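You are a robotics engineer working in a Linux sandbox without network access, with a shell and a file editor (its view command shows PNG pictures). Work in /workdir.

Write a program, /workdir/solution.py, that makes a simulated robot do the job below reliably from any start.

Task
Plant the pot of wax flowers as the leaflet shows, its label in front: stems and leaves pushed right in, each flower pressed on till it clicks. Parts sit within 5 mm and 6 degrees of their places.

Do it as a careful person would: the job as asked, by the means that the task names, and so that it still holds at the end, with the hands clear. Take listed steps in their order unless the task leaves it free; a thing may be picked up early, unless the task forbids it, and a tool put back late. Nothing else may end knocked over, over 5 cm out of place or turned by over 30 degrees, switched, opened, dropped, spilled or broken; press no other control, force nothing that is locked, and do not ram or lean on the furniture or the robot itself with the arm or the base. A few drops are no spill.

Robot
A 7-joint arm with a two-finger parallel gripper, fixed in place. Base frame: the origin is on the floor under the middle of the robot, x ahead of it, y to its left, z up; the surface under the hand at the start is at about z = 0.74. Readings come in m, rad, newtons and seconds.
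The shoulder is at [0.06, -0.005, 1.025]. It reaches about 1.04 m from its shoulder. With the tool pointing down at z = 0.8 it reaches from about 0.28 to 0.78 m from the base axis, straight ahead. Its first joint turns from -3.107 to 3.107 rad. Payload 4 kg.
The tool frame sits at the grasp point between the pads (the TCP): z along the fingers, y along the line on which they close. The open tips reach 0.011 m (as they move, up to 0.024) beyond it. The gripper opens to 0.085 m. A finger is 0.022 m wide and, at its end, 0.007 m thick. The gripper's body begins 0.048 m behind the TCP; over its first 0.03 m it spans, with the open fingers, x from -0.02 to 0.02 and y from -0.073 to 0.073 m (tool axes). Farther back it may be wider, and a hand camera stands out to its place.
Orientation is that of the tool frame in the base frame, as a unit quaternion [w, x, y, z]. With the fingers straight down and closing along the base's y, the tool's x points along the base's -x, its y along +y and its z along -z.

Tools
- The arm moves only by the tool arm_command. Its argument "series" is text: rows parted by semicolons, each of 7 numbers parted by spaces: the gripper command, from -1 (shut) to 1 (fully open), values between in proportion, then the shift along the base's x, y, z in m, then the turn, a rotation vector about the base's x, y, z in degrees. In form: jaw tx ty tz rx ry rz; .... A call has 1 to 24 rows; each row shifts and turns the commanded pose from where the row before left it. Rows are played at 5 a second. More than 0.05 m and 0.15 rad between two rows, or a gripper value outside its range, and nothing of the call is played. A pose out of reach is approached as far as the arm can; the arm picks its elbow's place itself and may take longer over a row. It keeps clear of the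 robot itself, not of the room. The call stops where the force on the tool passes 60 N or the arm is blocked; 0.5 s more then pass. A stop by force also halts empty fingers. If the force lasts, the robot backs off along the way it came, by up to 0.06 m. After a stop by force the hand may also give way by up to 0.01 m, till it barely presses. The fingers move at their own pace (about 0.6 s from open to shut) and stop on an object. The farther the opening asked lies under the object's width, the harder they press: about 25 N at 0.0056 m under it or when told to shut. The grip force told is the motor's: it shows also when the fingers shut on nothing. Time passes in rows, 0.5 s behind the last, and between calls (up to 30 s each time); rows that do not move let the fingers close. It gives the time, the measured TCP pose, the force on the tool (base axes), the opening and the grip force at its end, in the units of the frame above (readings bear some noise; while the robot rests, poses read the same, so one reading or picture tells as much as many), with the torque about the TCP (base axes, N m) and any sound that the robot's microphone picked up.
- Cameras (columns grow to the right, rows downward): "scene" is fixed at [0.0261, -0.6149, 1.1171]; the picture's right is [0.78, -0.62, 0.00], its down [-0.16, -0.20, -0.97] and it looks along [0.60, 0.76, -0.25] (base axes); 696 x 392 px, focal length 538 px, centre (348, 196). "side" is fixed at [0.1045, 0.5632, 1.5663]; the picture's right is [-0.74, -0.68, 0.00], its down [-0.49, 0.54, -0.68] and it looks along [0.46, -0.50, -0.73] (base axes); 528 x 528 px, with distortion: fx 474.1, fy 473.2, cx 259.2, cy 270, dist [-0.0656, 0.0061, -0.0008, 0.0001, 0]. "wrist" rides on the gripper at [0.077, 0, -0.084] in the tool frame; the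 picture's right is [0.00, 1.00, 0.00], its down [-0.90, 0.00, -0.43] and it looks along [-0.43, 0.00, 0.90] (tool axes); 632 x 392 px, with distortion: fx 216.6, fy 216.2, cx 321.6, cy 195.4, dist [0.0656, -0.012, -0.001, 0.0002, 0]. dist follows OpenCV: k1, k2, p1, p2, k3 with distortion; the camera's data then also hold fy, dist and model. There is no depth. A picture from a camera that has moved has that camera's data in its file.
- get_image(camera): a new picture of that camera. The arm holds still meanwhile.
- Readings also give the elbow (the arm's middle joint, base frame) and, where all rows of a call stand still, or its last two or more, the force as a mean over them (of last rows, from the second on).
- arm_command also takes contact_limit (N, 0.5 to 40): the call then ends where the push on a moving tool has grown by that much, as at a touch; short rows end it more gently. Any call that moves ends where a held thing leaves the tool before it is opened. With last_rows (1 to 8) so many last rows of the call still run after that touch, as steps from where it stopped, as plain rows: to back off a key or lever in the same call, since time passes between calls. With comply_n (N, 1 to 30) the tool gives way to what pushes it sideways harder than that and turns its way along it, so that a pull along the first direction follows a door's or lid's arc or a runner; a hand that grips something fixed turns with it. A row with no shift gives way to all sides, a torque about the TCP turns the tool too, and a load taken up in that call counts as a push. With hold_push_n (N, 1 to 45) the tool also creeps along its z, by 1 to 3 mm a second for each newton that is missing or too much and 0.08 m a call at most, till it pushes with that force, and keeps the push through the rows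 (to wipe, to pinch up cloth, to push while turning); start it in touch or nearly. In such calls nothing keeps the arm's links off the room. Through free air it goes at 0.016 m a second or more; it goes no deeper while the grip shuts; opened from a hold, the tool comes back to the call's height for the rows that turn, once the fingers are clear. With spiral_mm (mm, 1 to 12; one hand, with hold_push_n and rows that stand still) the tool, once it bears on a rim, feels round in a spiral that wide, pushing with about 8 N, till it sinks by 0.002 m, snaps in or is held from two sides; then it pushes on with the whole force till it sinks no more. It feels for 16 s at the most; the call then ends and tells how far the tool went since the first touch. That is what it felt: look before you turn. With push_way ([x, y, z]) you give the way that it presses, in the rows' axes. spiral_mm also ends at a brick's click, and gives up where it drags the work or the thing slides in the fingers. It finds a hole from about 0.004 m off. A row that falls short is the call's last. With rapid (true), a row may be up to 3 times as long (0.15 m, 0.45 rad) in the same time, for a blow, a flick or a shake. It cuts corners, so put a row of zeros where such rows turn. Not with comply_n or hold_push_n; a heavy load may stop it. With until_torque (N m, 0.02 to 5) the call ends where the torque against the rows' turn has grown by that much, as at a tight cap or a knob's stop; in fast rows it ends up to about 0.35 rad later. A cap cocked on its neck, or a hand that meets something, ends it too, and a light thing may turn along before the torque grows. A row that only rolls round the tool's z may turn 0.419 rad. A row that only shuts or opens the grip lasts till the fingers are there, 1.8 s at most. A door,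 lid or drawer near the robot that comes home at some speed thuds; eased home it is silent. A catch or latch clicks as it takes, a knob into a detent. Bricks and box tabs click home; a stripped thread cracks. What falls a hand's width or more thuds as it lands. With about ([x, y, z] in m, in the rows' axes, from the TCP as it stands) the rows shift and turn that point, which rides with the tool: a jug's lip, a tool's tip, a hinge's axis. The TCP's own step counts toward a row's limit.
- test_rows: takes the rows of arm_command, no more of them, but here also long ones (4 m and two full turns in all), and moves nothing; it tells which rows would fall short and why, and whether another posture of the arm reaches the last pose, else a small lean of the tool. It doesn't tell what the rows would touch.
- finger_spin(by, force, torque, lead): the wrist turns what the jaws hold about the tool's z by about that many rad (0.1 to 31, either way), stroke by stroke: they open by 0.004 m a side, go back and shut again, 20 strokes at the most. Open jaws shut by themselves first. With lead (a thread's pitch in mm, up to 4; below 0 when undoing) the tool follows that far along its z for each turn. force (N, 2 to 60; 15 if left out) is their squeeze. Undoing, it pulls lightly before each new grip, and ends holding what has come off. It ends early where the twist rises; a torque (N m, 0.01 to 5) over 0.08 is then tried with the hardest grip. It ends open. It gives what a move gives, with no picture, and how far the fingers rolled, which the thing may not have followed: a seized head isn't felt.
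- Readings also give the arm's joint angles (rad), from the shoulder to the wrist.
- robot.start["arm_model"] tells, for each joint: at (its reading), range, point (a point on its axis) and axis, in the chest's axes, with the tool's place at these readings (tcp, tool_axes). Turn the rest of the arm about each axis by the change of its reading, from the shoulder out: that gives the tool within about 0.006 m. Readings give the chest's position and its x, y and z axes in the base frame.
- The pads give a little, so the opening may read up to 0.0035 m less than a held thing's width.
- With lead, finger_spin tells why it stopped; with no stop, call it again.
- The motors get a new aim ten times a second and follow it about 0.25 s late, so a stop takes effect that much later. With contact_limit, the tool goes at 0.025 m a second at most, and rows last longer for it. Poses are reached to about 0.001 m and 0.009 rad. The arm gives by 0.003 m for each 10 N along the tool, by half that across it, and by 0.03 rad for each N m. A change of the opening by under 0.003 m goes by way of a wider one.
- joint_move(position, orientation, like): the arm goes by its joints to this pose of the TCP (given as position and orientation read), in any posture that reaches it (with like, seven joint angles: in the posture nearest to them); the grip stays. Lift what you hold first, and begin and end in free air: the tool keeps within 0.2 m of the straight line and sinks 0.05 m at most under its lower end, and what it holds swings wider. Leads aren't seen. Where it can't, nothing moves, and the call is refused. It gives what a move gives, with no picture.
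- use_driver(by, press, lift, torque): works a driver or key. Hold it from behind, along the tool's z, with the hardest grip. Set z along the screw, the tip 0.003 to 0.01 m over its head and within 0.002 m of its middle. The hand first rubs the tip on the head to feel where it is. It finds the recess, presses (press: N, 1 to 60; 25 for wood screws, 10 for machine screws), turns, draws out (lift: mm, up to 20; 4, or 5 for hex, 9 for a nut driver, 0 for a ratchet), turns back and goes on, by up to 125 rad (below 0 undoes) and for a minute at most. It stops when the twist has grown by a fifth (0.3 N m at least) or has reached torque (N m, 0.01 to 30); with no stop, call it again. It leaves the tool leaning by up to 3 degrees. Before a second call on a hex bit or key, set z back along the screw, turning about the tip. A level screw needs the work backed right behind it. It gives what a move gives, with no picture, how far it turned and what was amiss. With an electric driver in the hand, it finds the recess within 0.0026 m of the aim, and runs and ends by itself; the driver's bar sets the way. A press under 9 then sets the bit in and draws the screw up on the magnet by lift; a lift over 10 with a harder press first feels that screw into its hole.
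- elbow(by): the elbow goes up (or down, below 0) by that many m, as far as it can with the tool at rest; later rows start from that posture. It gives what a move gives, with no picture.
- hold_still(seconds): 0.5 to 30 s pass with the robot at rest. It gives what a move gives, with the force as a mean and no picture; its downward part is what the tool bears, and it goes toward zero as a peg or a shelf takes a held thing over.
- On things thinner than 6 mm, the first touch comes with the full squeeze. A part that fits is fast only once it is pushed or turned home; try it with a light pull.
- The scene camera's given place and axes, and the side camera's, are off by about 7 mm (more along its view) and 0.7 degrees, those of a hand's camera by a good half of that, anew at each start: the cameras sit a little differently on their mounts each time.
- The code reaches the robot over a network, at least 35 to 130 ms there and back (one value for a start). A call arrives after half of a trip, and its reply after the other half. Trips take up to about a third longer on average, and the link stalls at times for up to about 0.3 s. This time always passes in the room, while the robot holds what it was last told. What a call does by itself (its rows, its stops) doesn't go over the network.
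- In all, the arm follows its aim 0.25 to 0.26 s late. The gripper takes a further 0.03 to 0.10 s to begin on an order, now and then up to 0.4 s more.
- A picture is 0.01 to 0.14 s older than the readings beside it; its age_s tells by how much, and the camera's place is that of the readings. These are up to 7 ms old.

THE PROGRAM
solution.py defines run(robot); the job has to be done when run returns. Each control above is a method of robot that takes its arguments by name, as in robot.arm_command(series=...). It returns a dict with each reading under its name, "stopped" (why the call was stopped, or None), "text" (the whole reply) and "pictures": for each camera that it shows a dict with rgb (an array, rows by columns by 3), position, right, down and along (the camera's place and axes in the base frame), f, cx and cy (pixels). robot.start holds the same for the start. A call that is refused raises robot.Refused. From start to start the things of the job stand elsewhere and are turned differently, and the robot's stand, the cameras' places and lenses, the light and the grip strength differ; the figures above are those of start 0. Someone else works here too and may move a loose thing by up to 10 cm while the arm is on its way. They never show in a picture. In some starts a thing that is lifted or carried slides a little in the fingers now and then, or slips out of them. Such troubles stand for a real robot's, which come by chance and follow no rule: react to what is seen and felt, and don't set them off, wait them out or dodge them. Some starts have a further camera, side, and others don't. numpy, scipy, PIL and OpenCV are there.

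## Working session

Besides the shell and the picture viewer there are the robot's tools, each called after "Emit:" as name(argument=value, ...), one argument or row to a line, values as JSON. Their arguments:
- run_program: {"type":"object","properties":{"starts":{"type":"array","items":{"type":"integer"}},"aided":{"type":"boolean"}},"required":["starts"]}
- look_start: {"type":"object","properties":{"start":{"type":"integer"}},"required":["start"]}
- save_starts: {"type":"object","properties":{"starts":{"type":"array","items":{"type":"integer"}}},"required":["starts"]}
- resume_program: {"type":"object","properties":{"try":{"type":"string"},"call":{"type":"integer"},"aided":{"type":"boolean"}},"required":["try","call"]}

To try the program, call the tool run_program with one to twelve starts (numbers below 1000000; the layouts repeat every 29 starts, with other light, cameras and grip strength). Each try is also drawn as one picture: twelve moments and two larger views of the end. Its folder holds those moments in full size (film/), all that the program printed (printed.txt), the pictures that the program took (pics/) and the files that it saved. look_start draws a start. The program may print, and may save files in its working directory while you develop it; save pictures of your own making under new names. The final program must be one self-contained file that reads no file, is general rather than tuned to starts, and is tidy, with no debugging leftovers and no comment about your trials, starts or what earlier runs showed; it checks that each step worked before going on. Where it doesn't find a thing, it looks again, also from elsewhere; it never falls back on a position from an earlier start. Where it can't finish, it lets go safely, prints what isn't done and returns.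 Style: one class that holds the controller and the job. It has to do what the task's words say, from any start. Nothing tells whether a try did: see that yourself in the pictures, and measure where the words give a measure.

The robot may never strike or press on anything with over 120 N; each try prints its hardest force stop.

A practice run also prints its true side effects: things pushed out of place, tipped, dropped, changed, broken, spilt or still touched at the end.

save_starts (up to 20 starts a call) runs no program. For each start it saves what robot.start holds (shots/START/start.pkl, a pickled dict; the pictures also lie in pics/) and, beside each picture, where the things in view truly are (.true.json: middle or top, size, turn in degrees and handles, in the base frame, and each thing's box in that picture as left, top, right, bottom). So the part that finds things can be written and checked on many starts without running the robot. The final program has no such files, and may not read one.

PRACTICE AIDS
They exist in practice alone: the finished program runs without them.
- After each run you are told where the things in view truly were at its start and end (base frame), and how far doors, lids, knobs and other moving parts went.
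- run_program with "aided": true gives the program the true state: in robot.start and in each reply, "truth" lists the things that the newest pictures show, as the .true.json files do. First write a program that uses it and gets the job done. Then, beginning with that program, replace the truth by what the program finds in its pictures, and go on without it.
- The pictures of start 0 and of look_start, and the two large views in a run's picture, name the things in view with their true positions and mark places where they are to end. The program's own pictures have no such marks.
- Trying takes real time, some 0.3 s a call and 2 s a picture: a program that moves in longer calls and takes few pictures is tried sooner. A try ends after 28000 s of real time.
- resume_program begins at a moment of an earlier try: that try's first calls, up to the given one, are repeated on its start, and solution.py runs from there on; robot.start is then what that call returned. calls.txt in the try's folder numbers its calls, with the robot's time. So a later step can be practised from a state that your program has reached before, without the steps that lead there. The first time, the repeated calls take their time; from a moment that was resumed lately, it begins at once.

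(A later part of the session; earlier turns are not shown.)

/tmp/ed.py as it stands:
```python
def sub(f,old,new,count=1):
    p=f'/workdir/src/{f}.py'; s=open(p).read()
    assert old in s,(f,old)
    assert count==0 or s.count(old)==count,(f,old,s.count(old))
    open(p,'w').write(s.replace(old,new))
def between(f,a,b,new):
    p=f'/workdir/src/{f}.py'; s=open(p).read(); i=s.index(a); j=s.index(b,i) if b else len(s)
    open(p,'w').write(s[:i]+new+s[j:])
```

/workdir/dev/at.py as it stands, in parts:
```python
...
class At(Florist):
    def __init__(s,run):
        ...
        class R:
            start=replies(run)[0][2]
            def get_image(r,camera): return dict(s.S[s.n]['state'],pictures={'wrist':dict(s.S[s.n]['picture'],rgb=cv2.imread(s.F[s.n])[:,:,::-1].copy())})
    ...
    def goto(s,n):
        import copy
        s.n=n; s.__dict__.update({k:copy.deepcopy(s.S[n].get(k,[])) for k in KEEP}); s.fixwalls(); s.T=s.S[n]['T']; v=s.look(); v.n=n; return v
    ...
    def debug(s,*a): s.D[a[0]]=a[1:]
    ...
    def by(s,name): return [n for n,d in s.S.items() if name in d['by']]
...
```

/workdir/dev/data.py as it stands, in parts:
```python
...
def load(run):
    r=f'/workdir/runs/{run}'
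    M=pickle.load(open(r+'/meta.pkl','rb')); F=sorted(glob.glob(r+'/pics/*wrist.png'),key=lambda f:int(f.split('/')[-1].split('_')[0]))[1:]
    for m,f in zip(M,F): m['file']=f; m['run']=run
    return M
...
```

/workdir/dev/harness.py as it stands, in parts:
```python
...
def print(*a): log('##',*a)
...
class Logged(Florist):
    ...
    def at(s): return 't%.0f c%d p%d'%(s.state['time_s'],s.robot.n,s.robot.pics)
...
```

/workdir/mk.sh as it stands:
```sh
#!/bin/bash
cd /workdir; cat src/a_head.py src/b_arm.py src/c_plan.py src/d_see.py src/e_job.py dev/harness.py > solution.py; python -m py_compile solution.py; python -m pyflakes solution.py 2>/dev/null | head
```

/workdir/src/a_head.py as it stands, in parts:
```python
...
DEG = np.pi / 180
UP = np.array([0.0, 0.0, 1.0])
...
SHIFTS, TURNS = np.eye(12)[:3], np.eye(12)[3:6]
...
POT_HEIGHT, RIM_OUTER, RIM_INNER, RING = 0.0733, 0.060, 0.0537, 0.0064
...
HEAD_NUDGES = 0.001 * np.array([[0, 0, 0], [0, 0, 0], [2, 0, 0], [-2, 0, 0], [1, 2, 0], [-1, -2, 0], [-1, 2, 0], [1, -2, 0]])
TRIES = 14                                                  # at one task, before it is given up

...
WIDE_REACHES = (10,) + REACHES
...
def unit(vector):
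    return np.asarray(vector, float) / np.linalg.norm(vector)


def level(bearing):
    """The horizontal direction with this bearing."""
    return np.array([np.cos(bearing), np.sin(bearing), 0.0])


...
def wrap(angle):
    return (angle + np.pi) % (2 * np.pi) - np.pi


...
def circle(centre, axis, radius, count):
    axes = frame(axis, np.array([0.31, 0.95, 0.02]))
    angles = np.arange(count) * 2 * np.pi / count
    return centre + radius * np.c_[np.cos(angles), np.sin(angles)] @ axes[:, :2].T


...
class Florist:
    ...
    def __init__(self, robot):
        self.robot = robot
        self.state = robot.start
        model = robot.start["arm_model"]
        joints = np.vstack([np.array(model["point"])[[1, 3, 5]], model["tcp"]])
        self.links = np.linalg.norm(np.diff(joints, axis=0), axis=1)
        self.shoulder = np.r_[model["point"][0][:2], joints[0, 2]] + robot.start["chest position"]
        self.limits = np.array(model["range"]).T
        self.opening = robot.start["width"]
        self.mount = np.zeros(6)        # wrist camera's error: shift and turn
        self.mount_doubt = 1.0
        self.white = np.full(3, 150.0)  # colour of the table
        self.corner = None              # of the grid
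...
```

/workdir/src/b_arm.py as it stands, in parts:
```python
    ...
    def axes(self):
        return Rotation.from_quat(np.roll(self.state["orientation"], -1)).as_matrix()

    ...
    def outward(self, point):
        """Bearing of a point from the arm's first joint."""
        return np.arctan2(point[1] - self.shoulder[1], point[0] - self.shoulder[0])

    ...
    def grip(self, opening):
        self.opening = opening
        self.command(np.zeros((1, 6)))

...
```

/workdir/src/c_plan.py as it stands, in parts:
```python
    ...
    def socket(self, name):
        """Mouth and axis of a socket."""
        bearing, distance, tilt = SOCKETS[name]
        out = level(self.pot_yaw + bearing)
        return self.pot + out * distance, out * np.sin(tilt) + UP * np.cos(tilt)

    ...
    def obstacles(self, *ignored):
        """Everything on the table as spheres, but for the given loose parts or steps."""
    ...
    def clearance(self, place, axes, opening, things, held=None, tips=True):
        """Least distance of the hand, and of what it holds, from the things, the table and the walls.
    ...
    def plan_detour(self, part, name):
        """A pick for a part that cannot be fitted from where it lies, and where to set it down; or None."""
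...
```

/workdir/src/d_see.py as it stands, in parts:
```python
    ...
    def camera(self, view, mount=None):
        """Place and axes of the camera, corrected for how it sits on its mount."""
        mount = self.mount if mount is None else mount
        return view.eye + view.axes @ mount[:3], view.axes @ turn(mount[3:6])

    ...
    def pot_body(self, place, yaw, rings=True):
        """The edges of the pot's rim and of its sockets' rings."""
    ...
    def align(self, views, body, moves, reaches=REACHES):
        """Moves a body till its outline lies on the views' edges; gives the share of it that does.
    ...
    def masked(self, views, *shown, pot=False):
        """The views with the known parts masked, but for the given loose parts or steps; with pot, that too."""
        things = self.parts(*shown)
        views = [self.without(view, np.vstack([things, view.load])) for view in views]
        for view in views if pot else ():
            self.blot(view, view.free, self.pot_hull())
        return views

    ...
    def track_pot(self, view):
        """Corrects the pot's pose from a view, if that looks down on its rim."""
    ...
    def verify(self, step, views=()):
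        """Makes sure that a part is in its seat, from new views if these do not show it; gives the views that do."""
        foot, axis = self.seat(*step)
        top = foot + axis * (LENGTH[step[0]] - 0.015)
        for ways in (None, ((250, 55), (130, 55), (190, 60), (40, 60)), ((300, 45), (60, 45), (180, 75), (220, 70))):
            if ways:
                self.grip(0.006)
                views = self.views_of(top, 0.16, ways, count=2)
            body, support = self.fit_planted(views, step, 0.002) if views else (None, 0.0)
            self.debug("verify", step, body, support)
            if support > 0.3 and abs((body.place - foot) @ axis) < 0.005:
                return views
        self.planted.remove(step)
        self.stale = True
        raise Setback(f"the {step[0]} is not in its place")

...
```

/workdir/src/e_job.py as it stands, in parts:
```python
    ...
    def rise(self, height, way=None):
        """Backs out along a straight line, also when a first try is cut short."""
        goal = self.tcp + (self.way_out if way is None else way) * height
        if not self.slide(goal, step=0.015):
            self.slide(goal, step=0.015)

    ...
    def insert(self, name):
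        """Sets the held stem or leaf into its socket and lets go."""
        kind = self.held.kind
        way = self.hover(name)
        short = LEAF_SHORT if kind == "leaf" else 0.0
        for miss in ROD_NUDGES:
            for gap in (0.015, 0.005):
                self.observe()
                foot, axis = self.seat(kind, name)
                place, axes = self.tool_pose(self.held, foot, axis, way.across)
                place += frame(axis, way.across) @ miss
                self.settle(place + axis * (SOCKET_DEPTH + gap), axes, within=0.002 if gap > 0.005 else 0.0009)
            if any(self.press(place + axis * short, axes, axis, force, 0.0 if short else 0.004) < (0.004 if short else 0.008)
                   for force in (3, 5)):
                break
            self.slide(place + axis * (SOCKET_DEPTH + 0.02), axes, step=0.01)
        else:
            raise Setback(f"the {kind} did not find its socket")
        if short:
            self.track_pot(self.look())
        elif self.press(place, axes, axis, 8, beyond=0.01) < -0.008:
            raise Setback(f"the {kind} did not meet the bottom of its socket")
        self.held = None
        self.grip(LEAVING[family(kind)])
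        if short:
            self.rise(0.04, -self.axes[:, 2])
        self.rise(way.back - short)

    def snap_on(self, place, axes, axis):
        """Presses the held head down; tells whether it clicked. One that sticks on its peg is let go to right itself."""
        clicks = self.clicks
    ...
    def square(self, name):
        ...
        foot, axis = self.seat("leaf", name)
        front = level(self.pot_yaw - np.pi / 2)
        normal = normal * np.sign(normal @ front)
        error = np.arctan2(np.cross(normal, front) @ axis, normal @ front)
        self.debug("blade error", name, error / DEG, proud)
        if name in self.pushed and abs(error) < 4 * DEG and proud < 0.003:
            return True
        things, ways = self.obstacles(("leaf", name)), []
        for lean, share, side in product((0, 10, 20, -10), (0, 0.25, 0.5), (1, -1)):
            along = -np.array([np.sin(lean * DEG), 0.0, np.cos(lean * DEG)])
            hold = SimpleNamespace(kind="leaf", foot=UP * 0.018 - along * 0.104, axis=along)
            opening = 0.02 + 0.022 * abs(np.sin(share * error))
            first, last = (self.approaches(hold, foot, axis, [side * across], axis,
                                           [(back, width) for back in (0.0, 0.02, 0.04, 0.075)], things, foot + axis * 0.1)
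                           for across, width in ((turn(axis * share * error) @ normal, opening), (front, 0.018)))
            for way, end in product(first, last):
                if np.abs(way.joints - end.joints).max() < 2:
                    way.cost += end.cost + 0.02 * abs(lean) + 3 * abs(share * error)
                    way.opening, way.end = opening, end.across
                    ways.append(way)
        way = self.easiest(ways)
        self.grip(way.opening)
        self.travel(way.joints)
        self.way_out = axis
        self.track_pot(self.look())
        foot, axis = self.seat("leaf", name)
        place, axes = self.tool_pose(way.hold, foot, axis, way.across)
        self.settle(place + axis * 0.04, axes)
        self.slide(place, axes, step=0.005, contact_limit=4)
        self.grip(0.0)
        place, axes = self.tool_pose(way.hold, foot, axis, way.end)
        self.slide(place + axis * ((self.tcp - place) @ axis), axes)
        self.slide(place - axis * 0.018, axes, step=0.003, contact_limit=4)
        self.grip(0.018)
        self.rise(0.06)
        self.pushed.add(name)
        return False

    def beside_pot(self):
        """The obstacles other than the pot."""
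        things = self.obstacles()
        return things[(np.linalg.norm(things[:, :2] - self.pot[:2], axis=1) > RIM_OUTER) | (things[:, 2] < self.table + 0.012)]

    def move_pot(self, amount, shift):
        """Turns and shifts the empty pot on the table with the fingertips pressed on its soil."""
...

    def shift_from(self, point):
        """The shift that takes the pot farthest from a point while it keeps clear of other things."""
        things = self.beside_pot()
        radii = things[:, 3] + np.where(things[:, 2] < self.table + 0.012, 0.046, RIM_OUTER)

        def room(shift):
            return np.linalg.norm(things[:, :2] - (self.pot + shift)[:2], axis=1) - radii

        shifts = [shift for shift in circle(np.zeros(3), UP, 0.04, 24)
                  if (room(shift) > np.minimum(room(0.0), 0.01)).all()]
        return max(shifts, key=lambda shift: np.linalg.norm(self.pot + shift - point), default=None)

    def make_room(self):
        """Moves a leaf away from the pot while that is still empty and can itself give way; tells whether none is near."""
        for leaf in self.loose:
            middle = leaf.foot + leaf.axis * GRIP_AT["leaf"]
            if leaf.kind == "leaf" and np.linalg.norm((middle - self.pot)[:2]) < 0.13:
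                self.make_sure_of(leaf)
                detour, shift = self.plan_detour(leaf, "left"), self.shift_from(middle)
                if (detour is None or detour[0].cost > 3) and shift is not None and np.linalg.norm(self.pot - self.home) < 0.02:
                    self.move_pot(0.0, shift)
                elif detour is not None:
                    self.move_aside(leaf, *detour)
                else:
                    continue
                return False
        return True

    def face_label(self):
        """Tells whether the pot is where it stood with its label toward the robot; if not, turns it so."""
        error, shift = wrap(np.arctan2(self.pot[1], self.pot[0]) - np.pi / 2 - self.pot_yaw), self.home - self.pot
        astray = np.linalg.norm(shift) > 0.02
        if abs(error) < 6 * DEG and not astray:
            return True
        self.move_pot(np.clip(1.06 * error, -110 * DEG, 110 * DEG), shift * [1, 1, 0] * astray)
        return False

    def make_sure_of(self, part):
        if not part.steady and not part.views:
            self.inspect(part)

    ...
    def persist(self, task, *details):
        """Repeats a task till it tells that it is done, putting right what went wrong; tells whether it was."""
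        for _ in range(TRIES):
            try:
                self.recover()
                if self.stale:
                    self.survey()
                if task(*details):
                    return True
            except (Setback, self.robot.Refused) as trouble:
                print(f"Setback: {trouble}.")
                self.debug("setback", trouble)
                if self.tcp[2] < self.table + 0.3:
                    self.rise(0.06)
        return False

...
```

```bash
cd /workdir && cat > /tmp/e2.py <<'E'
exec(open('/tmp/ed.py').read())
sub('d_see','if support > 0.3 and abs((body.place - foot) @ axis) < 0.005:','if support > 0.4 and abs((body.place - foot) @ axis) < 0.005:')
sub('e_job','''        if short:
            self.rise(0.04, -self.axes[:, 2])
        self.rise(way.back - short)
''','''        if short:
            self.leave_leaf(axis)
        self.rise(way.back - short)

    def leave_leaf(self, axis):
        """Draws the open fingers from under a leaf's blade, square to its stalk, so that they do not lift it out."""
        back, things = -self.axes[:, 2], self.obstacles()
        ways = [unit(back - axis * (back @ axis) * share) for share in (1.0, 0.7, 0.4)]
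        self.rise(0.025, next((way for way in ways
                               if self.clearance(self.tcp + way * 0.025, self.axes, self.opening, things) > 0.003), back))
        self.rise(0.025, back)
''')
sub('e_job','''        for lean, share, side in product((0, 10, 20, -10), (0, 0.25, 0.5), (1, -1)):''','''        for lean, share, side, above in product((0, 10, 20, -10), (0, 0.25, 0.5), (1, -1), (0.075, 0.045)):''')
sub('e_job','''[(back, width) for back in (0.0, 0.02, 0.04, 0.075)], things, foot + axis * 0.1)''','''[(back, width) for back in (0.0, 0.02, 0.04, above)], things, foot + axis * 0.1)''')
sub('e_job','''way.cost += end.cost + 0.02 * abs(lean) + 3 * abs(share * error)''','''way.cost += end.cost + 0.02 * abs(lean) + 3 * abs(share * error) - 40 * above''')
sub('e_job','''        self.grip(0.018)
        self.rise(0.06)''','''        self.grip(0.018)
        self.rise(way.back)''')
between('e_job','    def shift_from(self, point):','    def make_room','''    def can_shift(self, shift):
        """Whether the pot keeps clear of other things if it is shifted so."""
        things = self.beside_pot()
        radii = things[:, 3] + np.where(things[:, 2] < self.table + 0.012, 0.046, RIM_OUTER)
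        rooms = cdist((self.pot + np.outer(np.linspace(0, 1, 5), shift))[:, :2], things[:, :2]) - radii
        return (rooms >= np.minimum(rooms[0], 0.01)).all()

''')
sub('e_job','''                detour, shift = self.plan_detour(leaf, "left"), self.shift_from(middle)
''','''                detour = self.plan_detour(leaf, "left")
                shift = max(filter(self.can_shift, circle(np.zeros(3), UP, 0.04, 24)),
                            key=lambda shift: np.linalg.norm(self.pot + shift - middle), default=None)
''')
between('e_job','    def face_label(self):','    def make_sure_of','''    def face_label(self):
        """Tells whether the pot is at home and within reach, its label toward the robot; if not, moves it so."""
        error = wrap(np.arctan2(self.pot[1], self.pot[0]) - np.pi / 2 - self.pot_yaw)
        beyond = max(0.0, np.linalg.norm((self.home - self.shoulder)[:2]) - POT_REACH)
        shift = (self.home - level(self.outward(self.home)) * beyond - self.pot) * [1, 1, 0]
        shift = next(filter(self.can_shift, np.outer([1, 0.75, 0.5, 0], shift)))
        if abs(error) < 6 * DEG and np.linalg.norm(shift) < 0.015:
            return True
        self.move_pot(np.clip(1.06 * error, -110 * DEG, 110 * DEG), shift)
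        return False

''')
sub('a_head','''TRIES = 14 ''','''POT_REACH = 0.63                                            # from the shoulder; farther out the leaves are hard to turn
TRIES = 14 ''')
sub('e_job','''                if task(*details):
                    return True
            except (Setback, self.robot.Refused) as trouble:''','''                if task(*details):
                    return True
            except self.troubles as trouble:''')
sub('e_job','''            except (Setback, self.robot.Refused) as trouble:''','''            except self.troubles as trouble:''')
sub('a_head','''        self.state = robot.start
''','''        self.state = robot.start
        self.troubles = (Setback, robot.Refused, ValueError, cv2.error)    # the last two: a picture with nothing to fit
''')
E
python /tmp/e2.py && ./mk.sh && cat > /tmp/t7.py <<'E'
exec(open('dev/at.py').read())
for run in ('033_start18','033_start8','033_start7','033_start9','033_start10','033_start14'):
    s=At(run)
    for n in s.by('insert'):
        d=s.S[n]
        if d['by'][0]=='insert' and not (run=='033_start8' and n>201):
            s.goto(n); name='left' if ('leaf','left') not in s.planted else 'right'; axis=s.socket(name)[1]; back=-s.axes[:,2]; things=s.obstacles()
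            print(run,n,name,back.round(2),'%.1f'%(1000*s.clearance(s.tcp,s.axes,0.014,things)),['%.1f'%(1000*s.clearance(s.tcp+unit(back-axis*(back@axis)*sh)*0.025,s.axes,0.014,things)) for sh in (1,.7,.4,0)])
E
python /tmp/t7.py
```

```text
Traceback (most recent call last):
  File "/tmp/t7.py", line 3, in <module>
    s=At(run)
  File "<string>", line 12, in __init__
  File "all", line 197, in __init__
AttributeError: 'R' object has no attribute 'Refused'
```

```bash
cd /workdir && sed -i 's/            start=replies(run)\[0\]\[2\]/            start=replies(run)[0][2]; Refused=Replay.Refused/' dev/at.py && python /tmp/t7.py
```

```text
033_start18 144 left [0.17 0.89 0.43] 16.7 ['12.9', '21.4', '28.2', '26.6']
033_start18 160 right [-0.52 -0.79  0.34] 13.2 ['24.8', '28.6', '25.8', '23.0']
033_start8 177 left [0.01 0.91 0.42] 17.0 ['13.3', '21.0', '27.9', '26.2']
033_start8 200 right [-0.27 -0.9   0.34] 13.8 ['26.0', '31.0', '28.1', '24.7']
033_start7 165 left [-0.27  0.89  0.36] 15.7 ['5.6', '12.7', '18.9', '24.6']
033_start7 202 left [-0.26  0.86  0.43] 17.6 ['14.5', '22.2', '29.1', '26.1']
033_start7 238 right [ 0.16 -0.9   0.4 ] 17.1 ['28.7', '34.3', '31.9', '28.4']
033_start7 257 right [ 0.15 -0.89  0.44] 16.6 ['27.9', '33.9', '30.7', '26.9']
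033_start9 150 left [0.18 0.89 0.42] 18.1 ['27.1', '32.8', '29.5', '25.4']
033_start9 194 right [-0.48 -0.75  0.44] 13.9 ['27.7', '29.7', '26.2', '22.9']
033_start10 177 left [-0.61  0.72  0.33] 10.2 ['4.3', '9.9', '15.3', '15.1']
033_start10 194 left [-0.64  0.62  0.45] 6.7 ['16.9', '13.1', '10.8', '10.0']
033_start14 152 left [0.16 0.89 0.43] 19.1 ['28.3', '34.1', '31.9', '27.8']
```

```bash
cd /workdir && sed -i 's/self.opening, things) > 0.003), back))/self.opening, things) > 0.005), back))/' src/e_job.py && ./mk.sh && awk '/^leaf t[6-9]/{f=1} f' runs/033_start9/log.txt | cut -c1-130 | grep -v tracked | sed -n '18,85p'
```

```text
    inhand [-0.1 0.4 0.6] tilt 0/0 w 0.0122 
    pot [0.3 -0.4 0.1] -0.4 0.85 t166 c101 p37
    hold 0.90 slide 0 swing -1 [-0.8 -0.1 -0.1]
    inhand [-0.0 -0.8 0.7] tilt 1/0 w 0.0122 
  press 3 [0.7 -0.3 36.4] [0.9 1.0 -0.1] [-0.3, 0.2, 0.7] True
  press 8 [0.9 1.0 -0.1] [1.4 -1.1 -0.3] [-1.0, 0.8, 0.4] True
    verify long stem 0.92 top off [0.0 2.9 -0.1] err [0.6 0.7 -0.1] tilt 1/1 t175 c109 p38
medium stem t175 c109 p38 lean 20 at 0.108 skew 0 room 21.0 cost 0.0
    hold 0.91 slide 0 swing -2 [-1.8  0.4  1.1]
    inhand [-0.0 -0.5 0.1] tilt 1/0 w 0.0129 
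    pot [-0.0 -0.6 0.1] -0.3 0.83 t192 c125 p44
    hold 0.92 slide 0 swing 0 [-0.6 -0.3 -0.3]
    inhand [-0.2 -0.5 -0.2] tilt 14/15 w 0.0129 
  fit back left room 13.1 cost 0.8
    pot [-0.0 -0.5 0.1] -0.2 0.81 t196 c129 p45
    hold 0.92 slide 0 swing 0 [ 0.6 -0.3 -0.6]
    inhand [-0.6 -0.7 -0.5] tilt 14/15 w 0.0129 
    pot [-0.3 -0.1 0.1] -0.2 0.80 t197 c131 p46
    hold 0.94 slide 0 swing -1 [-0.   0.5  0.5]
    inhand [0.1 -0.1 0.3] tilt 14/15 w 0.0129 
  press 3 [0.6 -0.1 36.6] [-0.2 0.2 0.1] [0.2, -0.2, 0.4] True
  press 8 [-0.2 0.2 0.1] [1.3 0.4 -0.0] [1.3, 1.5, -0.1] True
    verify medium stem 0.88 top off [2.3 -0.1 0.8] err [-1.6 -0.1 0.8] tilt 15/16 t205 c137 p47
medium stem t205 c137 p47 lean 40 at 0.108 skew 0 room 36.9 cost 0.0
    hold 0.94 slide 0 swing -2 [-1.7  0.9  1.7]
    inhand [-0.3 -0.4 1.0] tilt 1/1 w 0.0128 
    pot [-1.1 -1.4 0.1] -0.2 0.74 t225 c153 p53
    inhand [-0.5 0.2 0.3] tilt 14/14 w 0.0128 
  fit back right room 17.0 cost 0.1
    pot [-0.6 -1.3 0.1] -0.3 0.76 t230 c157 p54
    hold 0.93 slide 0 swing 0 [ 0.8 -0.5 -0.5]
    inhand [0.3 -0.5 0.7] tilt 14/14 w 0.0128 
    pot [-0.3 -1.0 0.1] -0.4 0.80 t231 c159 p55
    hold 0.94 slide 0 swing -1 [-1.1 -0.1  0.1]
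    inhand [0.3 -0.7 0.2] tilt 14/13 w 0.0128 
  press 3 [-0.2 -1.0 36.1] [0.7 0.6 0.1] [-0.2, -1.1, -0.3] True
  press 8 [0.7 0.6 0.1] [0.8 0.4 0.1] [-0.4, -0.7, 1.4] True
    verify medium stem 0.95 top off [3.4 1.1 -0.5] err [-0.0 -0.3 -0.2] tilt 16/16 t240 c167 p56
short stem t240 c167 p56 lean 0 at 0.073 skew 0 room 30.7 cost 0.0
    hold 0.91 slide 0 swing -2 [-2.4  0.2  0.1]
    inhand [-0.4 0.3 -0.3] tilt 3/1 w 0.0129 
    pot [0.4 -0.1 0.1] -0.4 0.76 t259 c186 p62
    hold 0.92 slide 0 swing 0 [ 1.1 -0.4  0.2]
    inhand [0.4 0.4 0.4] tilt 15/16 w 0.0129 
  fit front left room 20.2 cost 0.0
    pot [0.4 -0.0 0.1] -0.4 0.72 t263 c190 p63
    hold 0.92 slide 0 swing -1 [0.2 0.2 0.1]
    inhand [-0.1 -0.1 -0.2] tilt 14/15 w 0.0129 
    pot [-0.2 0.0 0.1] -0.3 0.75 t264 c192 p64
    hold 0.91 slide 0 swing -2 [-0.9  0.4 -0.4]
    inhand [0.4 -0.1 -0.6] tilt 13/15 w 0.0129 
  press 3 [-0.6 -0.2 36.4] [0.2 -1.2 28.4] [-0.1, 0.2, 0.3] True
  press 5 [0.2 -1.2 28.4] [-0.7 0.5 0.4] [0.6, 0.4, 0.6] True
  press 8 [-0.7 0.5 0.4] [-1.1 0.4 0.4] [0.6, 0.0, -0.7] True
    verify short stem 0.84 top off [1.5 -0.4 0.8] err [-1.3 0.2 0.9] tilt 15/16 t274 c200 p65
short stem t274 c200 p65 lean 0 at 0.073 skew 0 room 37.4 cost 0.0
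    hold 0.90 slide 0 swing -2 [-1.6 -0.2  0.7]
    inhand [-0.7 -0.3 0.1] tilt 2/0 w 0.0131 
    pot [-0.1 -0.6 0.1] -0.3 0.80 t291 c216 p71
    inhand [-1.1 0.0 1.1] tilt 14/13 w 0.0131 
  fit front right room 17.7 cost 0.1
    pot [0.4 -0.7 0.1] -0.4 0.87 t295 c220 p72
    hold 0.89 slide 0 swing 0 [ 0.7 -1.1 -0.4]
    inhand [-0.2 -1.0 0.6] tilt 13/12 w 0.0131 
    pot [0.3 -0.1 0.1] -0.4 0.83 t296 c222 p73
    hold 0.90 slide 0 swing -2 [-0.9  0.8  0.2]
    inhand [-0.9 -0.4 0.0] tilt 15/13 w 0.0131 
  press 3 [0.5 0.4 36.6] [-0.0 0.3 27.7] [-0.9, -0.6, -0.9] True
```

```bash
cd /workdir && n=$(grep -n 'did not find' runs/033_start9/log.txt | head -1 | cut -d: -f1); sed -n "$((n-50)),$((n+28))p" runs/033_start9/log.txt | grep -v tracked | cut -c1-110
```

```text
    hold 0.92 slide 0 swing -2 [-1.5  0.1  0. ]
  set down [0.77  0.064 0.745] [-1.   -0.09 -0.  ] t819 c556 p161
  press 2 [0.3 -0.8 19.9] [0.1 0.6 0.5] [1.0, -0.3, 0.6] True
  inspected leaf True [0.2 -1.2 0.0] tilt 90/90 yaw -0 0.98 3 t850 c569 p164
leaf t850 c569 p164 lean 45 at 0.058 skew 0 room 13.4 cost 0.8
    hold 0.91 slide 0 swing -1 [-0.3  0.7 -0.3]
    hold 0.81 slide 0 swing 1 [ 0.3  0.2 -0.3]
    inhand [-0.4 0.8 -1.3] tilt 90/90 yaw 0 w 0.006 
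    pot [-0.9 -1.3 0.1] 0.4 0.66 t879 c591 p170
    inhand [-0.6 0.6 -1.5] tilt 25/23 w 0.006 
  fit right room 10.9 cost 2.3
    pot [-0.8 -1.3 0.1] 0.4 0.73 t883 c595 p171
    inhand [-0.6 0.7 -0.7] tilt 25/23 w 0.006 
    pot [-2.0 -2.8 0.1] 0.3 0.64 t884 c597 p172
    inhand [-1.0 0.9 -0.8] tilt 25/23 w 0.006 
  press 3 [0.2 0.6 21.5] [0.0 0.5 14.7] [-0.2, 0.0, 1.1] True
  press 5 [0.0 0.5 14.7] [-0.2 0.5 14.7] [0.1, 0.4, 0.8] True
    pot [-1.9 -3.1 0.1] 0.3 0.67 t890 c604 p173
    inhand [-0.2 0.6 -1.0] tilt 25/23 w 0.006 
    pot [-1.8 -2.7 0.1] 0.3 0.72 t891 c606 p174
    inhand [0.1 0.4 -0.4] tilt 25/23 w 0.006 
  press 3 [-0.1 -0.4 21.1] [0.2 0.3 14.6] [0.9, 0.0, 0.8] True
  press 5 [0.2 0.3 14.6] [-0.0 0.4 14.6] [0.2, 0.4, 0.6] True
    pot [-1.9 -3.0 0.1] 0.3 0.72 t896 c612 p175
    inhand [-0.7 0.5 -0.8] tilt 25/23 w 0.006 
    pot [-1.9 -3.3 0.1] 0.3 0.68 t897 c614 p176
    inhand [-0.4 0.2 -0.9] tilt 25/23 w 0.006 
  press 3 [0.7 0.2 21.9] [0.3 0.9 13.1] [0.0, 0.3, -0.4] True
  press 5 [0.3 0.9 13.1] [-0.0 1.0 12.9] [0.5, 0.3, 0.0] True
    pot [-1.7 -2.9 0.1] 0.3 0.72 t902 c619 p177
    inhand [-0.0 0.8 -0.8] tilt 25/24 w 0.006 
    pot [-2.2 -3.1 0.1] 0.3 0.72 t902 c621 p178
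    inhand [-0.6 -0.1 -0.9] tilt 25/23 w 0.006 
  press 3 [0.3 -0.7 21.8] [0.2 -0.2 14.8] [-0.5, -0.7, -0.9] True
  press 5 [0.2 -0.2 14.8] [0.1 -0.1 14.8] [0.8, -0.3, 0.1] True
    pot [-1.5 -2.2 0.1] 0.3 0.71 t908 c627 p179
    inhand [-0.1 0.5 -0.7] tilt 25/23 w 0.006 
    pot [-1.2 -2.1 0.1] 0.3 0.70 t908 c629 p180
    inhand [-0.5 0.7 -0.8] tilt 25/23 w 0.006 
  press 3 [-0.1 0.2 21.8] [0.3 -0.5 15.0] [-0.8, -0.3, 0.2] True
  press 5 [0.3 -0.5 15.0] [0.4 -0.6 15.1] [0.6, 0.0, 0.2] True
    pot [-1.3 -1.7 0.1] 0.3 0.75 t914 c635 p181
    inhand [-0.8 0.6 -0.7] tilt 25/23 w 0.006 
    pot [-1.8 -2.7 0.1] 0.3 0.71 t915 c637 p182
    inhand [-0.3 0.9 -0.3] tilt 25/23 w 0.006 
  press 3 [-0.8 0.4 21.5] [-0.6 -0.0 15.0] [-0.1, 0.2, 0.8] True
  press 5 [-0.6 -0.0 15.0] [-0.4 0.1 14.9] [-0.5, 0.4, 0.6] True
## Setback: the leaf did not find its socket.
   t919 c641 p182
  set down [ 0.564 -0.366  0.745] [-0.81  0.59  0.  ] t921 c642 p182
  press 2 [0.1 0.2 19.9] [-1.2 -0.2 0.5] [-0.6, 1.2, -0.2] True
  inspected leaf True [-0.5 -0.5 0.0] tilt 90/90 yaw -0 0.97 3 t973 c665 p185
leaf t973 c665 p185 lean 40 at 0.058 skew 0 room 23.2 cost 0.2
    hold 0.93 slide 0 swing 0 [-0.1  0.2 -0.1]
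    hold 0.93 slide 0 swing 0 [-0.1 -0.1  0.1]
    inhand [-0.4 0.3 -0.2] tilt 89/90 yaw 0 w 0.0061 
    pot [-1.2 -1.7 0.1] 0.3 0.74 t1000 c685 p191
    inhand [-0.6 -0.2 -1.0] tilt 25/25 w 0.0061 
  fit right room 10.6 cost 2.1
    pot [-1.1 -1.7 0.1] 0.2 0.75 t1004 c689 p192
    inhand [-0.2 -0.0 -1.3] tilt 25/25 w 0.0061 
    pot [-1.2 -2.2 0.1] 0.2 0.72 t1005 c691 p193
    inhand [0.1 -0.4 -0.9] tilt 25/25 w 0.0061 
  press 3 [-0.1 -0.7 21.5] [-0.3 0.8 0.5] [-0.2, -0.5, -0.3] False
    pot [-1.4 -2.3 0.1] 0.2 0.74 t1009 c695 p194
    blade leaf 0.95 top off [0.5 -1.2 0.6] err [1.0 -0.5 1.4] tilt 25/26 t1036 c712 p197
  blade error -75.3 proud 0.6 ('true yaw 78', '[0.3 0.8 -0.8]')
    pot [-0.4 -0.5 0.1] 0.2 0.81 t1042 c715 p198
    blade leaf 0.92 top off [2.5 -1.2 1.1] err [0.3 -0.1 1.1] tilt 26/26 t1066 c733 p201
  blade error -3.3 proud 1.1 ('true yaw 3', '[-0.8 -0.7 0.1]')
    verify blue head 0.95 top off [2.1 -0.3 0.8] err [-1.7 0.5 1.1] tilt 15/16 t1090 c744 p205
    verify pink head 0.90 top off [2.2 -1.0 0.3] err [-1.6 0.1 -0.5] tilt 15/16 t1090 c744 p205
    verify white head 0.80 top off [4.9 -0.3 1.2] err [1.0 -0.4 1.5] tilt 16/16 t1090 c744 p205
```

```bash
cd /workdir && cat > /tmp/t8.py <<'E'
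exec(open('dev/at.py').read())
rows=[]
for run in sys.argv[1:]:
    s=At(run)
    for n in s.by('observe')+[n for n in s.S if s.S[n]['by'][0] in('square','insert')]:
        if run=='033_start8' and n>200 or run=='033_start18' and n>160: continue
        if len(s.S[n]['planted'])<10 and n%3: continue
        v=s.goto(n); T=[t for t in s.T if 'clay' in t['name']]
        if not T: continue
        s.pot=np.r_[T[0]['centre'][:2],s.pot[2]]; p0=s.pot.copy(); ray=s.camera(v)[0]-s.pot
        try: s.track_pot(v)
        except Setback: continue
        d=unit(ray*[1,1,0]); rows.append((np.degrees(np.arcsin(unit(ray)[2])),(s.pot-p0)@d*1000,(s.pot-p0)@np.cross(UP,d)*1000))
pickle.dump(rows,open('/tmp/rows%s.pkl'%sys.argv[1],'wb'))
E
python /tmp/t8.py 033_start18 033_start8 033_start10 028_start1 028_start2 & python /tmp/t8.py 033_start7 033_start9 033_start14 028_start4; wait; python - <<'E'
import pickle,numpy as np
R=np.array(pickle.load(open('/tmp/rows033_start18.pkl','rb'))+pickle.load(open('/tmp/rows033_start7.pkl','rb')))
for a,b in ((3,10),(10,15),(15,20),(20,30),(30,40),(40,55),(55,90)):
    r=R[(R[:,0]>=a)&(R[:,0]<b)]
    if len(r): print(a,b,len(r),'depth %.1f +- %.1f'%(r[:,1].mean(),r[:,1].std()),'lat %.1f +- %.1f'%(r[:,2].mean(),r[:,2].std()))
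E
```

```text
3 10 24 depth 0.9 +- 1.5 lat 0.0 +- 0.5
10 15 13 depth 0.4 +- 0.9 lat 0.1 +- 0.7
15 20 4 depth 0.5 +- 0.9 lat 0.5 +- 0.5
20 30 13 depth 1.1 +- 0.7 lat 0.1 +- 0.7
30 40 5 depth 1.0 +- 0.4 lat 0.2 +- 0.7
40 55 32 depth 0.3 +- 0.5 lat 0.4 +- 0.4
55 90 38 depth 0.3 +- 0.6 lat 0.2 +- 0.4
```

```bash
cd /workdir && cat > /tmp/e3.py <<'E'
exec(open('/tmp/ed.py').read())
between('d_see','    def track_pot(self, view):','        self.debug("pot tracked"','''    def track_pot(self, view):
        """Corrects the pot's pose from a view that looks down on its rim; a flat view does not tell its distance."""
        ray, body = unit(self.camera(view)[0] - self.pot), self.pot_body(self.pot, self.pot_yaw)
        if ray[2] < 0.06:
            return
        toward = unit(ray * [1, 1, 0])
        moves = [np.cross(UP, toward) * 0.0015, toward * 0.0015 * (ray[2] > 0.45), TURNS[2] * 0.008]
        support = self.align(self.masked([view]), body, moves, WIDE_REACHES)
''')
E
python /tmp/e3.py && ./mk.sh && python /tmp/t8.py 033_start18 033_start8 033_start10 && grep -n "def track_pot" -A16 src/d_see.py
```

```text
639:    def track_pot(self, view):
640-        """Corrects the pot's pose from a view that looks down on its rim; a flat view does not tell its distance."""
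641-        ray, body = unit(self.camera(view)[0] - self.pot), self.pot_body(self.pot, self.pot_yaw)
642-        if ray[2] < 0.06:
643-            return
644-        toward = unit(ray * [1, 1, 0])
645-        moves = [np.cross(UP, toward) * 0.0015, toward * 0.0015 * (ray[2] > 0.45), TURNS[2] * 0.008]
646-        support = self.align(self.masked([view]), body, moves, WIDE_REACHES)
647-        self.debug("pot tracked", body, support)
648-        if support < 0.3:
649-            self.pot_lost = True
650-            raise Setback("the pot is not where it was")
651-        self.pot, self.pot_yaw = body.place, np.arctan2(body.axes[1, 0], body.axes[0, 0])
652-
653-    def held_body(self, slide=0.0, swing=0.0):
654-        """The held part's body, had it slid toward its foot and swung about the grip by that much."""
655-        hold = self.held
```

Emit:
run_program(
  starts=[10,14,18,8,19,20,21,22],
  aided=true,
)

```text
start 10: the program ran to its end; ended at 174 s after 157 calls; force stops 0; side effects: none; picture: runs/034_start10/film.png
truly, at the start (base frame, m): clay flower pot middle [0.706, 0.124, 0.777], turned 14.0 degrees; short stem middle [0.566, 0.355, 0.789], turned -67.0 degrees; short stem middle [0.585, 0.309, 0.789], turned -67.0 degrees; medium stem middle [0.608, 0.4, 0.806], turned -67.0 degrees; medium stem middle [0.627, 0.354, 0.806], turned -67.0 degrees; long stem middle [0.59, 0.447, 0.824], turned -67.0 degrees; leaf pick middle [0.68, 0.279, 0.745], turned 134.0 degrees; leaf pick middle [0.519, 0.062, 0.745], turned 89.0 degrees; pink peony head middle [0.547, -0.297, 0.755], turned 68.0 degrees; blue blossom head middle [0.803, -0.237, 0.752], turned -56.0 degrees; orange succulent head middle [0.756, -0.096, 0.755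], turned 177.0 degrees; white daisy head middle [0.722, -0.013, 0.75], turned -146.0 degrees; red rose head middle [0.671, -0.164, 0.759], turned -28.0 degrees
truly, at the end (base frame, m): clay flower pot middle [0.706, 0.124, 0.777], turned 14.0 degrees; short stem middle [0.566, 0.355, 0.789], turned -67.0 degrees; short stem middle [0.585, 0.309, 0.789], turned -67.0 degrees; medium stem middle [0.608, 0.4, 0.806], turned -67.0 degrees; medium stem middle [0.627, 0.354, 0.806], turned -67.0 degrees; long stem middle [0.59, 0.447, 0.824], turned -67.0 degrees; leaf pick middle [0.68, 0.279, 0.745], turned 134.0 degrees; leaf pick middle [0.519, 0.062, 0.745], turned 89.0 degrees; pink peony head middle [0.547, -0.297, 0.755], turned 68.0 degrees; blue blossom head middle [0.803, -0.237, 0.752], turned -56.0 degrees; orange succulent head middle [0.756, -0.096, 0.755], turned 177.0 degrees; white daisy head middle [0.722, -0.013, 0.75], turned -146.0 degrees; red rose head middle [0.671, -0.164, 0.759], turned -28.0 degrees; flower pot leaflet middle [0.969, 0.11, 0.873], turned -90.0 degrees; stem holder middle [0.592, 0.366, 0.756], turned -67.0 degrees

start 14: the program ran to its end; ended at 1057 s after 717 calls; force stops 0; side effects: none; picture: runs/034_start14/film.png
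truly, at the start (base frame, m): clay flower pot middle [0.622, -0.133, 0.777], turned -115.0 degrees; short stem middle [0.535, 0.189, 0.789], turned -103.0 degrees; short stem middle [0.524, 0.14, 0.789], turned -103.0 degrees; medium stem middle [0.596, 0.2, 0.806], turned -103.0 degrees; medium stem middle [0.584, 0.152, 0.806], turned -103.0 degrees; long stem middle [0.609, 0.249, 0.824], turned -103.0 degrees; leaf pick middle [0.718, 0.273, 0.745], turned -2.0 degrees; leaf pick middle [0.54, -0.02, 0.745], turned -34.0 degrees; pink peony head middle [0.379, -0.345, 0.755], turned -113.0 degrees; blue blossom head middle [0.564, -0.284, 0.752], turned -156.0 degrees; orange succulent head middle [0.673, -0.461, 0.755], turned 140.0 degrees; white daisy head middle [0.663, -0.361, 0.75], turned -122.0 degrees; red rose head middle [0.474, -0.098, 0.759], turned -174.0 degrees
truly, at the end (base frame, m): clay flower pot middle [0.627, -0.136, 0.777], turned -104.0 degrees; short stem middle [0.599, -0.152, 0.824], turned 150.0 degrees; short stem middle [0.61, -0.108, 0.824], turned -93.0 degrees; medium stem middle [0.646, -0.167, 0.841], turned -105.0 degrees; medium stem middle [0.658, -0.117, 0.841], turned -160.0 degrees; long stem middle [0.627, -0.133, 0.86], turned -93.0 degrees; leaf pick middle [0.613, -0.189, 0.838], turned 74.0 degrees; leaf pick middle [0.64, -0.082, 0.838], turned 76.0 degrees; pink peony head middle [0.602, -0.095, 0.875], turned -63.0 degrees; blue blossom head middle [0.587, -0.159, 0.871], turned 176.0 degrees; orange succulent head middle [0.675, -0.106, 0.908], turned -170.0 degrees; white daisy head middle [0.656, -0.182, 0.903], turned -84.0 degrees; red rose head middle [0.627, -0.13, 0.951], turned 146.0 degrees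; flower pot leaflet middle [0.83, -0.068, 0.873], turned -89.0 degrees

start 18: the program ran to its end; ended at 1021 s after 673 calls; force stops 0; side effects: none; picture: runs/034_start18/film.png
truly, at the start (base frame, m): clay flower pot middle [0.643, -0.188, 0.777], turned -178.0 degrees; short stem middle [0.632, -0.005, 0.789], turned -90.0 degrees; short stem middle [0.632, -0.055, 0.789], turned -90.0 degrees; medium stem middle [0.688, 0.02, 0.806], turned -90.0 degrees; medium stem middle [0.688, -0.03, 0.806], turned -90.0 degrees; long stem middle [0.69, 0.071, 0.824], turned -90.0 degrees; leaf pick middle [0.632, 0.145, 0.745], turned -85.0 degrees; leaf pick middle [0.528, -0.097, 0.745], turned 177.0 degrees; pink peony head middle [0.511, -0.31, 0.755], turned -33.0 degrees; blue blossom head middle [0.533, -0.425, 0.752], turned -50.0 degrees; orange succulent head middle [0.698, -0.611, 0.755], turned -74.0 degrees; white daisy head middle [0.515, -0.526, 0.75], turned -86.0 degrees; red rose head middle [0.639, -0.312, 0.759], turned -84.0 degrees; stem holder middle [0.66, -0.005, 0.756], turned -90.0 degrees
truly, at the end (base frame, m): clay flower pot middle [0.651, -0.193, 0.777], turned -107.0 degrees; short stem middle [0.623, -0.208, 0.824], turned -169.0 degrees; short stem middle [0.636, -0.165, 0.824], turned -76.0 degrees; medium stem middle [0.669, -0.226, 0.841], turned -122.0 degrees; medium stem middle [0.684, -0.176, 0.841], turned -140.0 degrees; long stem middle [0.653, -0.191, 0.86], turned -100.0 degrees; leaf pick middle [0.635, -0.246, 0.838], turned 73.0 degrees; leaf pick middle [0.668, -0.141, 0.838], turned -105.0 degrees; pink peony head middle [0.629, -0.151, 0.875], turned 1.0 degrees; blue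 blossom head middle [0.611, -0.215, 0.871], turned -77.0 degrees; orange succulent head middle [0.702, -0.167, 0.908], turned -37.0 degrees; white daisy head middle [0.677, -0.242, 0.903], turned -21.0 degrees; red rose head middle [0.655, -0.189, 0.951], turned -74.0 degrees; flower pot leaflet middle [0.858, -0.24, 0.873], turned -86.0 degrees; stem holder middle [0.66, -0.005, 0.756], turned -90.0 degrees

start 8: the program ran to its end; ended at 1034 s after 692 calls; force stops 0; side effects: none; picture: runs/034_start8/film.png
truly, at the start (base frame, m): clay flower pot middle [0.601, -0.062, 0.777], turned -171.0 degrees; short stem middle [0.541, 0.157, 0.789], turned -93.0 degrees; short stem middle [0.539, 0.107, 0.789], turned -93.0 degrees; medium stem middle [0.598, 0.179, 0.806], turned -93.0 degrees; medium stem middle [0.596, 0.129, 0.806], turned -93.0 degrees; long stem middle [0.603, 0.23, 0.824], turned -93.0 degrees; leaf pick middle [0.76, 0.162, 0.745], turned 15.0 degrees; leaf pick middle [0.421, -0.118, 0.745], turned 144.0 degrees; pink peony head middle [0.563, -0.56, 0.755], turned 138.0 degrees; blue blossom head middle [0.46, 0.058, 0.752], turned 63.0 degrees; orange succulent head middle [0.519, -0.469, 0.755], turned -87.0 degrees; white daisy head middle [0.59, -0.28, 0.75], turned 132.0 degrees; red rose head middle [0.696, -0.345, 0.759], turned -131.0 degrees; stem holder middle [0.569, 0.156, 0.756], turned -93.0 degrees
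truly, at the end (base frame, m): clay flower pot middle [0.61, -0.063, 0.777], turned -96.0 degrees; short stem middle [0.585, -0.083, 0.824], turned 175.0 degrees; short stem middle [0.589, -0.038, 0.824], turned -68.0 degrees; medium stem middle [0.633, -0.092, 0.841], turned -86.0 degrees; medium stem middle [0.638, -0.04, 0.841], turned -144.0 degrees; long stem middle [0.609, -0.062, 0.86], turned -77.0 degrees; leaf pick middle [0.604, -0.118, 0.838], turned -98.0 degrees; leaf pick middle [0.615, -0.008, 0.838], turned 83.0 degrees; pink peony head middle [0.58, -0.026, 0.875], turned -82.0 degrees; blue blossom head middle [0.575, -0.092, 0.872], turned 54.0 degrees; orange succulent head middle [0.653, -0.028, 0.908], turned -76.0 degrees; white daisy head middle [0.645, -0.106, 0.903], turned -175.0 degrees; red rose head middle [0.608, -0.059, 0.951], turned -82.0 degrees; flower pot leaflet middle [0.853, -0.18, 0.873], turned -90.0 degrees; stem holder middle [0.569, 0.155, 0.756], turned -93.0 degrees

start 19: the program ran to its end; ended at 1012 s after 654 calls; force stops 0; side effects: none; picture: runs/034_start19/film.png
truly, at the start (base frame, m): clay flower pot middle [0.608, 0.069, 0.777], turned 87.0 degrees; short stem middle [0.558, 0.265, 0.789], turned -71.0 degrees; short stem middle [0.574, 0.217, 0.789], turned -71.0 degrees; medium stem middle [0.604, 0.306, 0.806], turned -71.0 degrees; medium stem middle [0.619, 0.259, 0.806], turned -71.0 degrees; long stem middle [0.589, 0.355, 0.824], turned -71.0 degrees; leaf pick middle [0.73, 0.169, 0.745], turned 20.0 degrees; leaf pick middle [0.408, 0.148, 0.745], turned 23.0 degrees; pink peony head middle [0.66, -0.199, 0.755], turned 170.0 degrees; blue blossom head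 middle [0.473, -0.069, 0.752], turned 31.0 degrees; orange succulent head middle [0.386, -0.056, 0.755], turned 4.0 degrees; white daisy head middle [0.578, -0.055, 0.75], turned 9.0 degrees; red rose head middle [0.612, -0.279, 0.759], turned 114.0 degrees; stem holder middle [0.585, 0.274, 0.756], turned -71.0 degrees
truly, at the end (base frame, m): clay flower pot middle [0.614, 0.07, 0.777], turned -85.0 degrees; short stem middle [0.594, 0.045, 0.824], turned -165.0 degrees; short stem middle [0.59, 0.091, 0.824], turned -64.0 degrees; medium stem middle [0.643, 0.046, 0.841], turned -74.0 degrees; medium stem middle [0.638, 0.098, 0.841], turned -73.0 degrees; long stem middle [0.615, 0.07, 0.86], turned -83.0 degrees; leaf pick middle [0.619, 0.015, 0.838], turned 95.0 degrees; leaf pick middle [0.61, 0.125, 0.838], turned 95.0 degrees; pink peony head middle [0.579, 0.1, 0.875], turned -161.0 degrees; blue blossom head middle [0.586, 0.034, 0.872], turned 8.0 degrees; orange succulent head middle [0.651, 0.113, 0.908], turned -45.0 degrees; white daisy head middle [0.657, 0.034, 0.903], turned -171.0 degrees; red rose head middle [0.614, 0.071, 0.951], turned 144.0 degrees; flower pot leaflet middle [0.869, 0.06, 0.873], turned -90.0 degrees; stem holder middle [0.585, 0.274, 0.756], turned -71.0 degrees

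start 20: the program ran to its end; ended at 857 s after 569 calls; force stops 0; side effects: none; picture: runs/034_start20/film.png
truly, at the start (base frame, m): clay flower pot middle [0.625, 0.042, 0.777], turned -170.0 degrees; short stem middle [0.633, 0.246, 0.789], turned -87.0 degrees; short stem middle [0.636, 0.196, 0.789], turned -87.0 degrees; medium stem middle [0.688, 0.274, 0.806], turned -87.0 degrees; medium stem middle [0.691, 0.224, 0.806], turned -87.0 degrees; long stem middle [0.688, 0.325, 0.824], turned -87.0 degrees; leaf pick middle [0.731, -0.13, 0.745], turned -41.0 degrees; leaf pick middle [0.496, 0.15, 0.745], turned -149.0 degrees; pink peony head middle [0.498, -0.238, 0.755], turned -132.0 degrees; blue blossom head middle [0.586, -0.23, 0.752], turned -24.0 degrees; orange succulent head middle [0.567, -0.115, 0.755], turned 136.0 degrees; white daisy head middle [0.439, -0.343, 0.75], turned 29.0 degrees; red rose head middle [0.649, -0.127, 0.759], turned -4.0 degrees; stem holder middle [0.661, 0.248, 0.756], turned -87.0 degrees
truly, at the end (base frame, m): clay flower pot middle [0.636, 0.043, 0.777], turned -83.0 degrees; short stem middle [0.616, 0.018, 0.824], turned -147.0 degrees; short stem middle [0.61, 0.063, 0.824], turned -56.0 degrees; medium stem middle [0.665, 0.021, 0.841], turned 125.0 degrees; medium stem middle [0.658, 0.073, 0.841], turned -86.0 degrees; long stem middle [0.636, 0.041, 0.86], turned -100.0 degrees; leaf pick middle [0.643, -0.011, 0.838], turned -83.0 degrees; leaf pick middle [0.629, 0.098, 0.838], turned 95.0 degrees; pink peony head middle [0.599, 0.072, 0.875], turned -83.0 degrees; blue blossom head middle [0.608, 0.006, 0.871], turned -34.0 degrees; orange succulent head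 middle [0.67, 0.088, 0.908], turned 156.0 degrees; white daisy head middle [0.68, 0.01, 0.903], turned -159.0 degrees; red rose head middle [0.637, 0.038, 0.951], turned 26.0 degrees; flower pot leaflet middle [0.869, 0.01, 0.873], turned -90.0 degrees; stem holder middle [0.662, 0.248, 0.756], turned -87.0 degrees

start 21: the program ran to its end; ended at 1717 s after 1101 calls; force stops 0; side effects: none; picture: runs/034_start21/film.png
truly, at the start (base frame, m): clay flower pot middle [0.603, 0.056, 0.777], turned -175.0 degrees; short stem middle [0.569, 0.368, 0.789], turned -122.0 degrees; short stem middle [0.542, 0.326, 0.789], turned -122.0 degrees; medium stem middle [0.629, 0.359, 0.806], turned -122.0 degrees; medium stem middle [0.602, 0.317, 0.806], turned -122.0 degrees; long stem middle [0.658, 0.401, 0.824], turned -122.0 degrees; leaf pick middle [0.499, 0.337, 0.745], turned -41.0 degrees; leaf pick middle [0.474, 0.14, 0.745], turned -146.0 degrees; pink peony head middle [0.712, -0.082, 0.755], turned 144.0 degrees; blue blossom head middle [0.71, 0.068, 0.752], turned 176.0 degrees; orange succulent head middle [0.584, 0.189, 0.755], turned -17.0 degrees; white daisy head middle [0.592, -0.068, 0.75], turned -50.0 degrees; red rose head middle [0.487, -0.262, 0.759], turned -71.0 degrees
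truly, at the end (base frame, m): clay flower pot middle [0.61, 0.058, 0.777], turned -83.0 degrees; short stem middle [0.59, 0.033, 0.824], turned 131.0 degrees; short stem middle [0.585, 0.078, 0.824], turned -147.0 degrees; medium stem middle [0.639, 0.035, 0.841], turned -123.0 degrees; medium stem middle [0.633, 0.087, 0.841], turned -102.0 degrees; long stem middle [0.609, 0.059, 0.86], turned -130.0 degrees; leaf pick middle [0.499, 0.337, 0.745], turned -41.0 degrees; leaf pick middle [0.604, 0.113, 0.838], turned 98.0 degrees; pink peony head middle [0.574, 0.087, 0.875], turned 163.0 degrees; blue blossom head middle [0.581, 0.022, 0.871], turned -131.0 degrees; orange succulent head middle [0.646, 0.102, 0.908], turned -23.0 degrees; white daisy head middle [0.653, 0.024, 0.903], turned 121.0 degrees; red rose head middle [0.608, 0.06, 0.951], turned -31.0 degrees; flower pot leaflet middle [0.869, 0.11, 0.873], turned -90.0 degrees

start 22: the program ran to its end; ended at 1028 s after 670 calls; force stops 0; side effects: none; picture: runs/034_start22/film.png
truly, at the start (base frame, m): clay flower pot middle [0.565, 0.202, 0.777], turned -171.0 degrees; short stem middle [0.543, 0.392, 0.789], turned -91.0 degrees; short stem middle [0.542, 0.342, 0.789], turned -91.0 degrees; medium stem middle [0.6, 0.416, 0.806], turned -91.0 degrees; medium stem middle [0.599, 0.366, 0.806], turned -91.0 degrees; long stem middle [0.598, 0.465, 0.824], turned -91.0 degrees; leaf pick middle [0.665, 0.477, 0.745], turned 143.0 degrees; leaf pick middle [0.663, 0.561, 0.745], turned 57.0 degrees; pink peony head middle [0.593, -0.125, 0.755], turned -148.0 degrees; blue blossom head middle [0.57, 0.043, 0.752], turned 9.0 degrees; orange succulent head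 middle [0.441, 0.008, 0.755], turned -120.0 degrees; white daisy head middle [0.663, 0.038, 0.75], turned 89.0 degrees; red rose head middle [0.51, -0.172, 0.759], turned -86.0 degrees; stem holder middle [0.571, 0.391, 0.756], turned -91.0 degrees
truly, at the end (base frame, m): clay flower pot middle [0.57, 0.204, 0.777], turned -67.0 degrees; short stem middle [0.558, 0.174, 0.824], turned -169.0 degrees; short stem middle [0.54, 0.216, 0.824], turned -56.0 degrees; medium stem middle [0.604, 0.19, 0.841], turned -79.0 degrees; medium stem middle [0.584, 0.239, 0.841], turned -78.0 degrees; long stem middle [0.571, 0.206, 0.86], turned -89.0 degrees; leaf pick middle [0.548, 0.255, 0.838], turned -67.0 degrees; leaf pick middle [0.592, 0.154, 0.838], turned 112.0 degrees; pink peony head middle [0.527, 0.222, 0.875], turned -102.0 degrees; blue blossom head middle [0.554, 0.161, 0.871], turned -19.0 degrees; orange succulent head middle [0.591, 0.257, 0.908], turned -77.0 degrees; white daisy head middle [0.621, 0.184, 0.903], turned 90.0 degrees; red rose head middle [0.573, 0.208, 0.951], turned -35.0 degrees; flower pot leaflet middle [0.826, 0.253, 0.873], turned -84.0 degrees; stem holder middle [0.571, 0.391, 0.756], turned -91.0 degrees
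```

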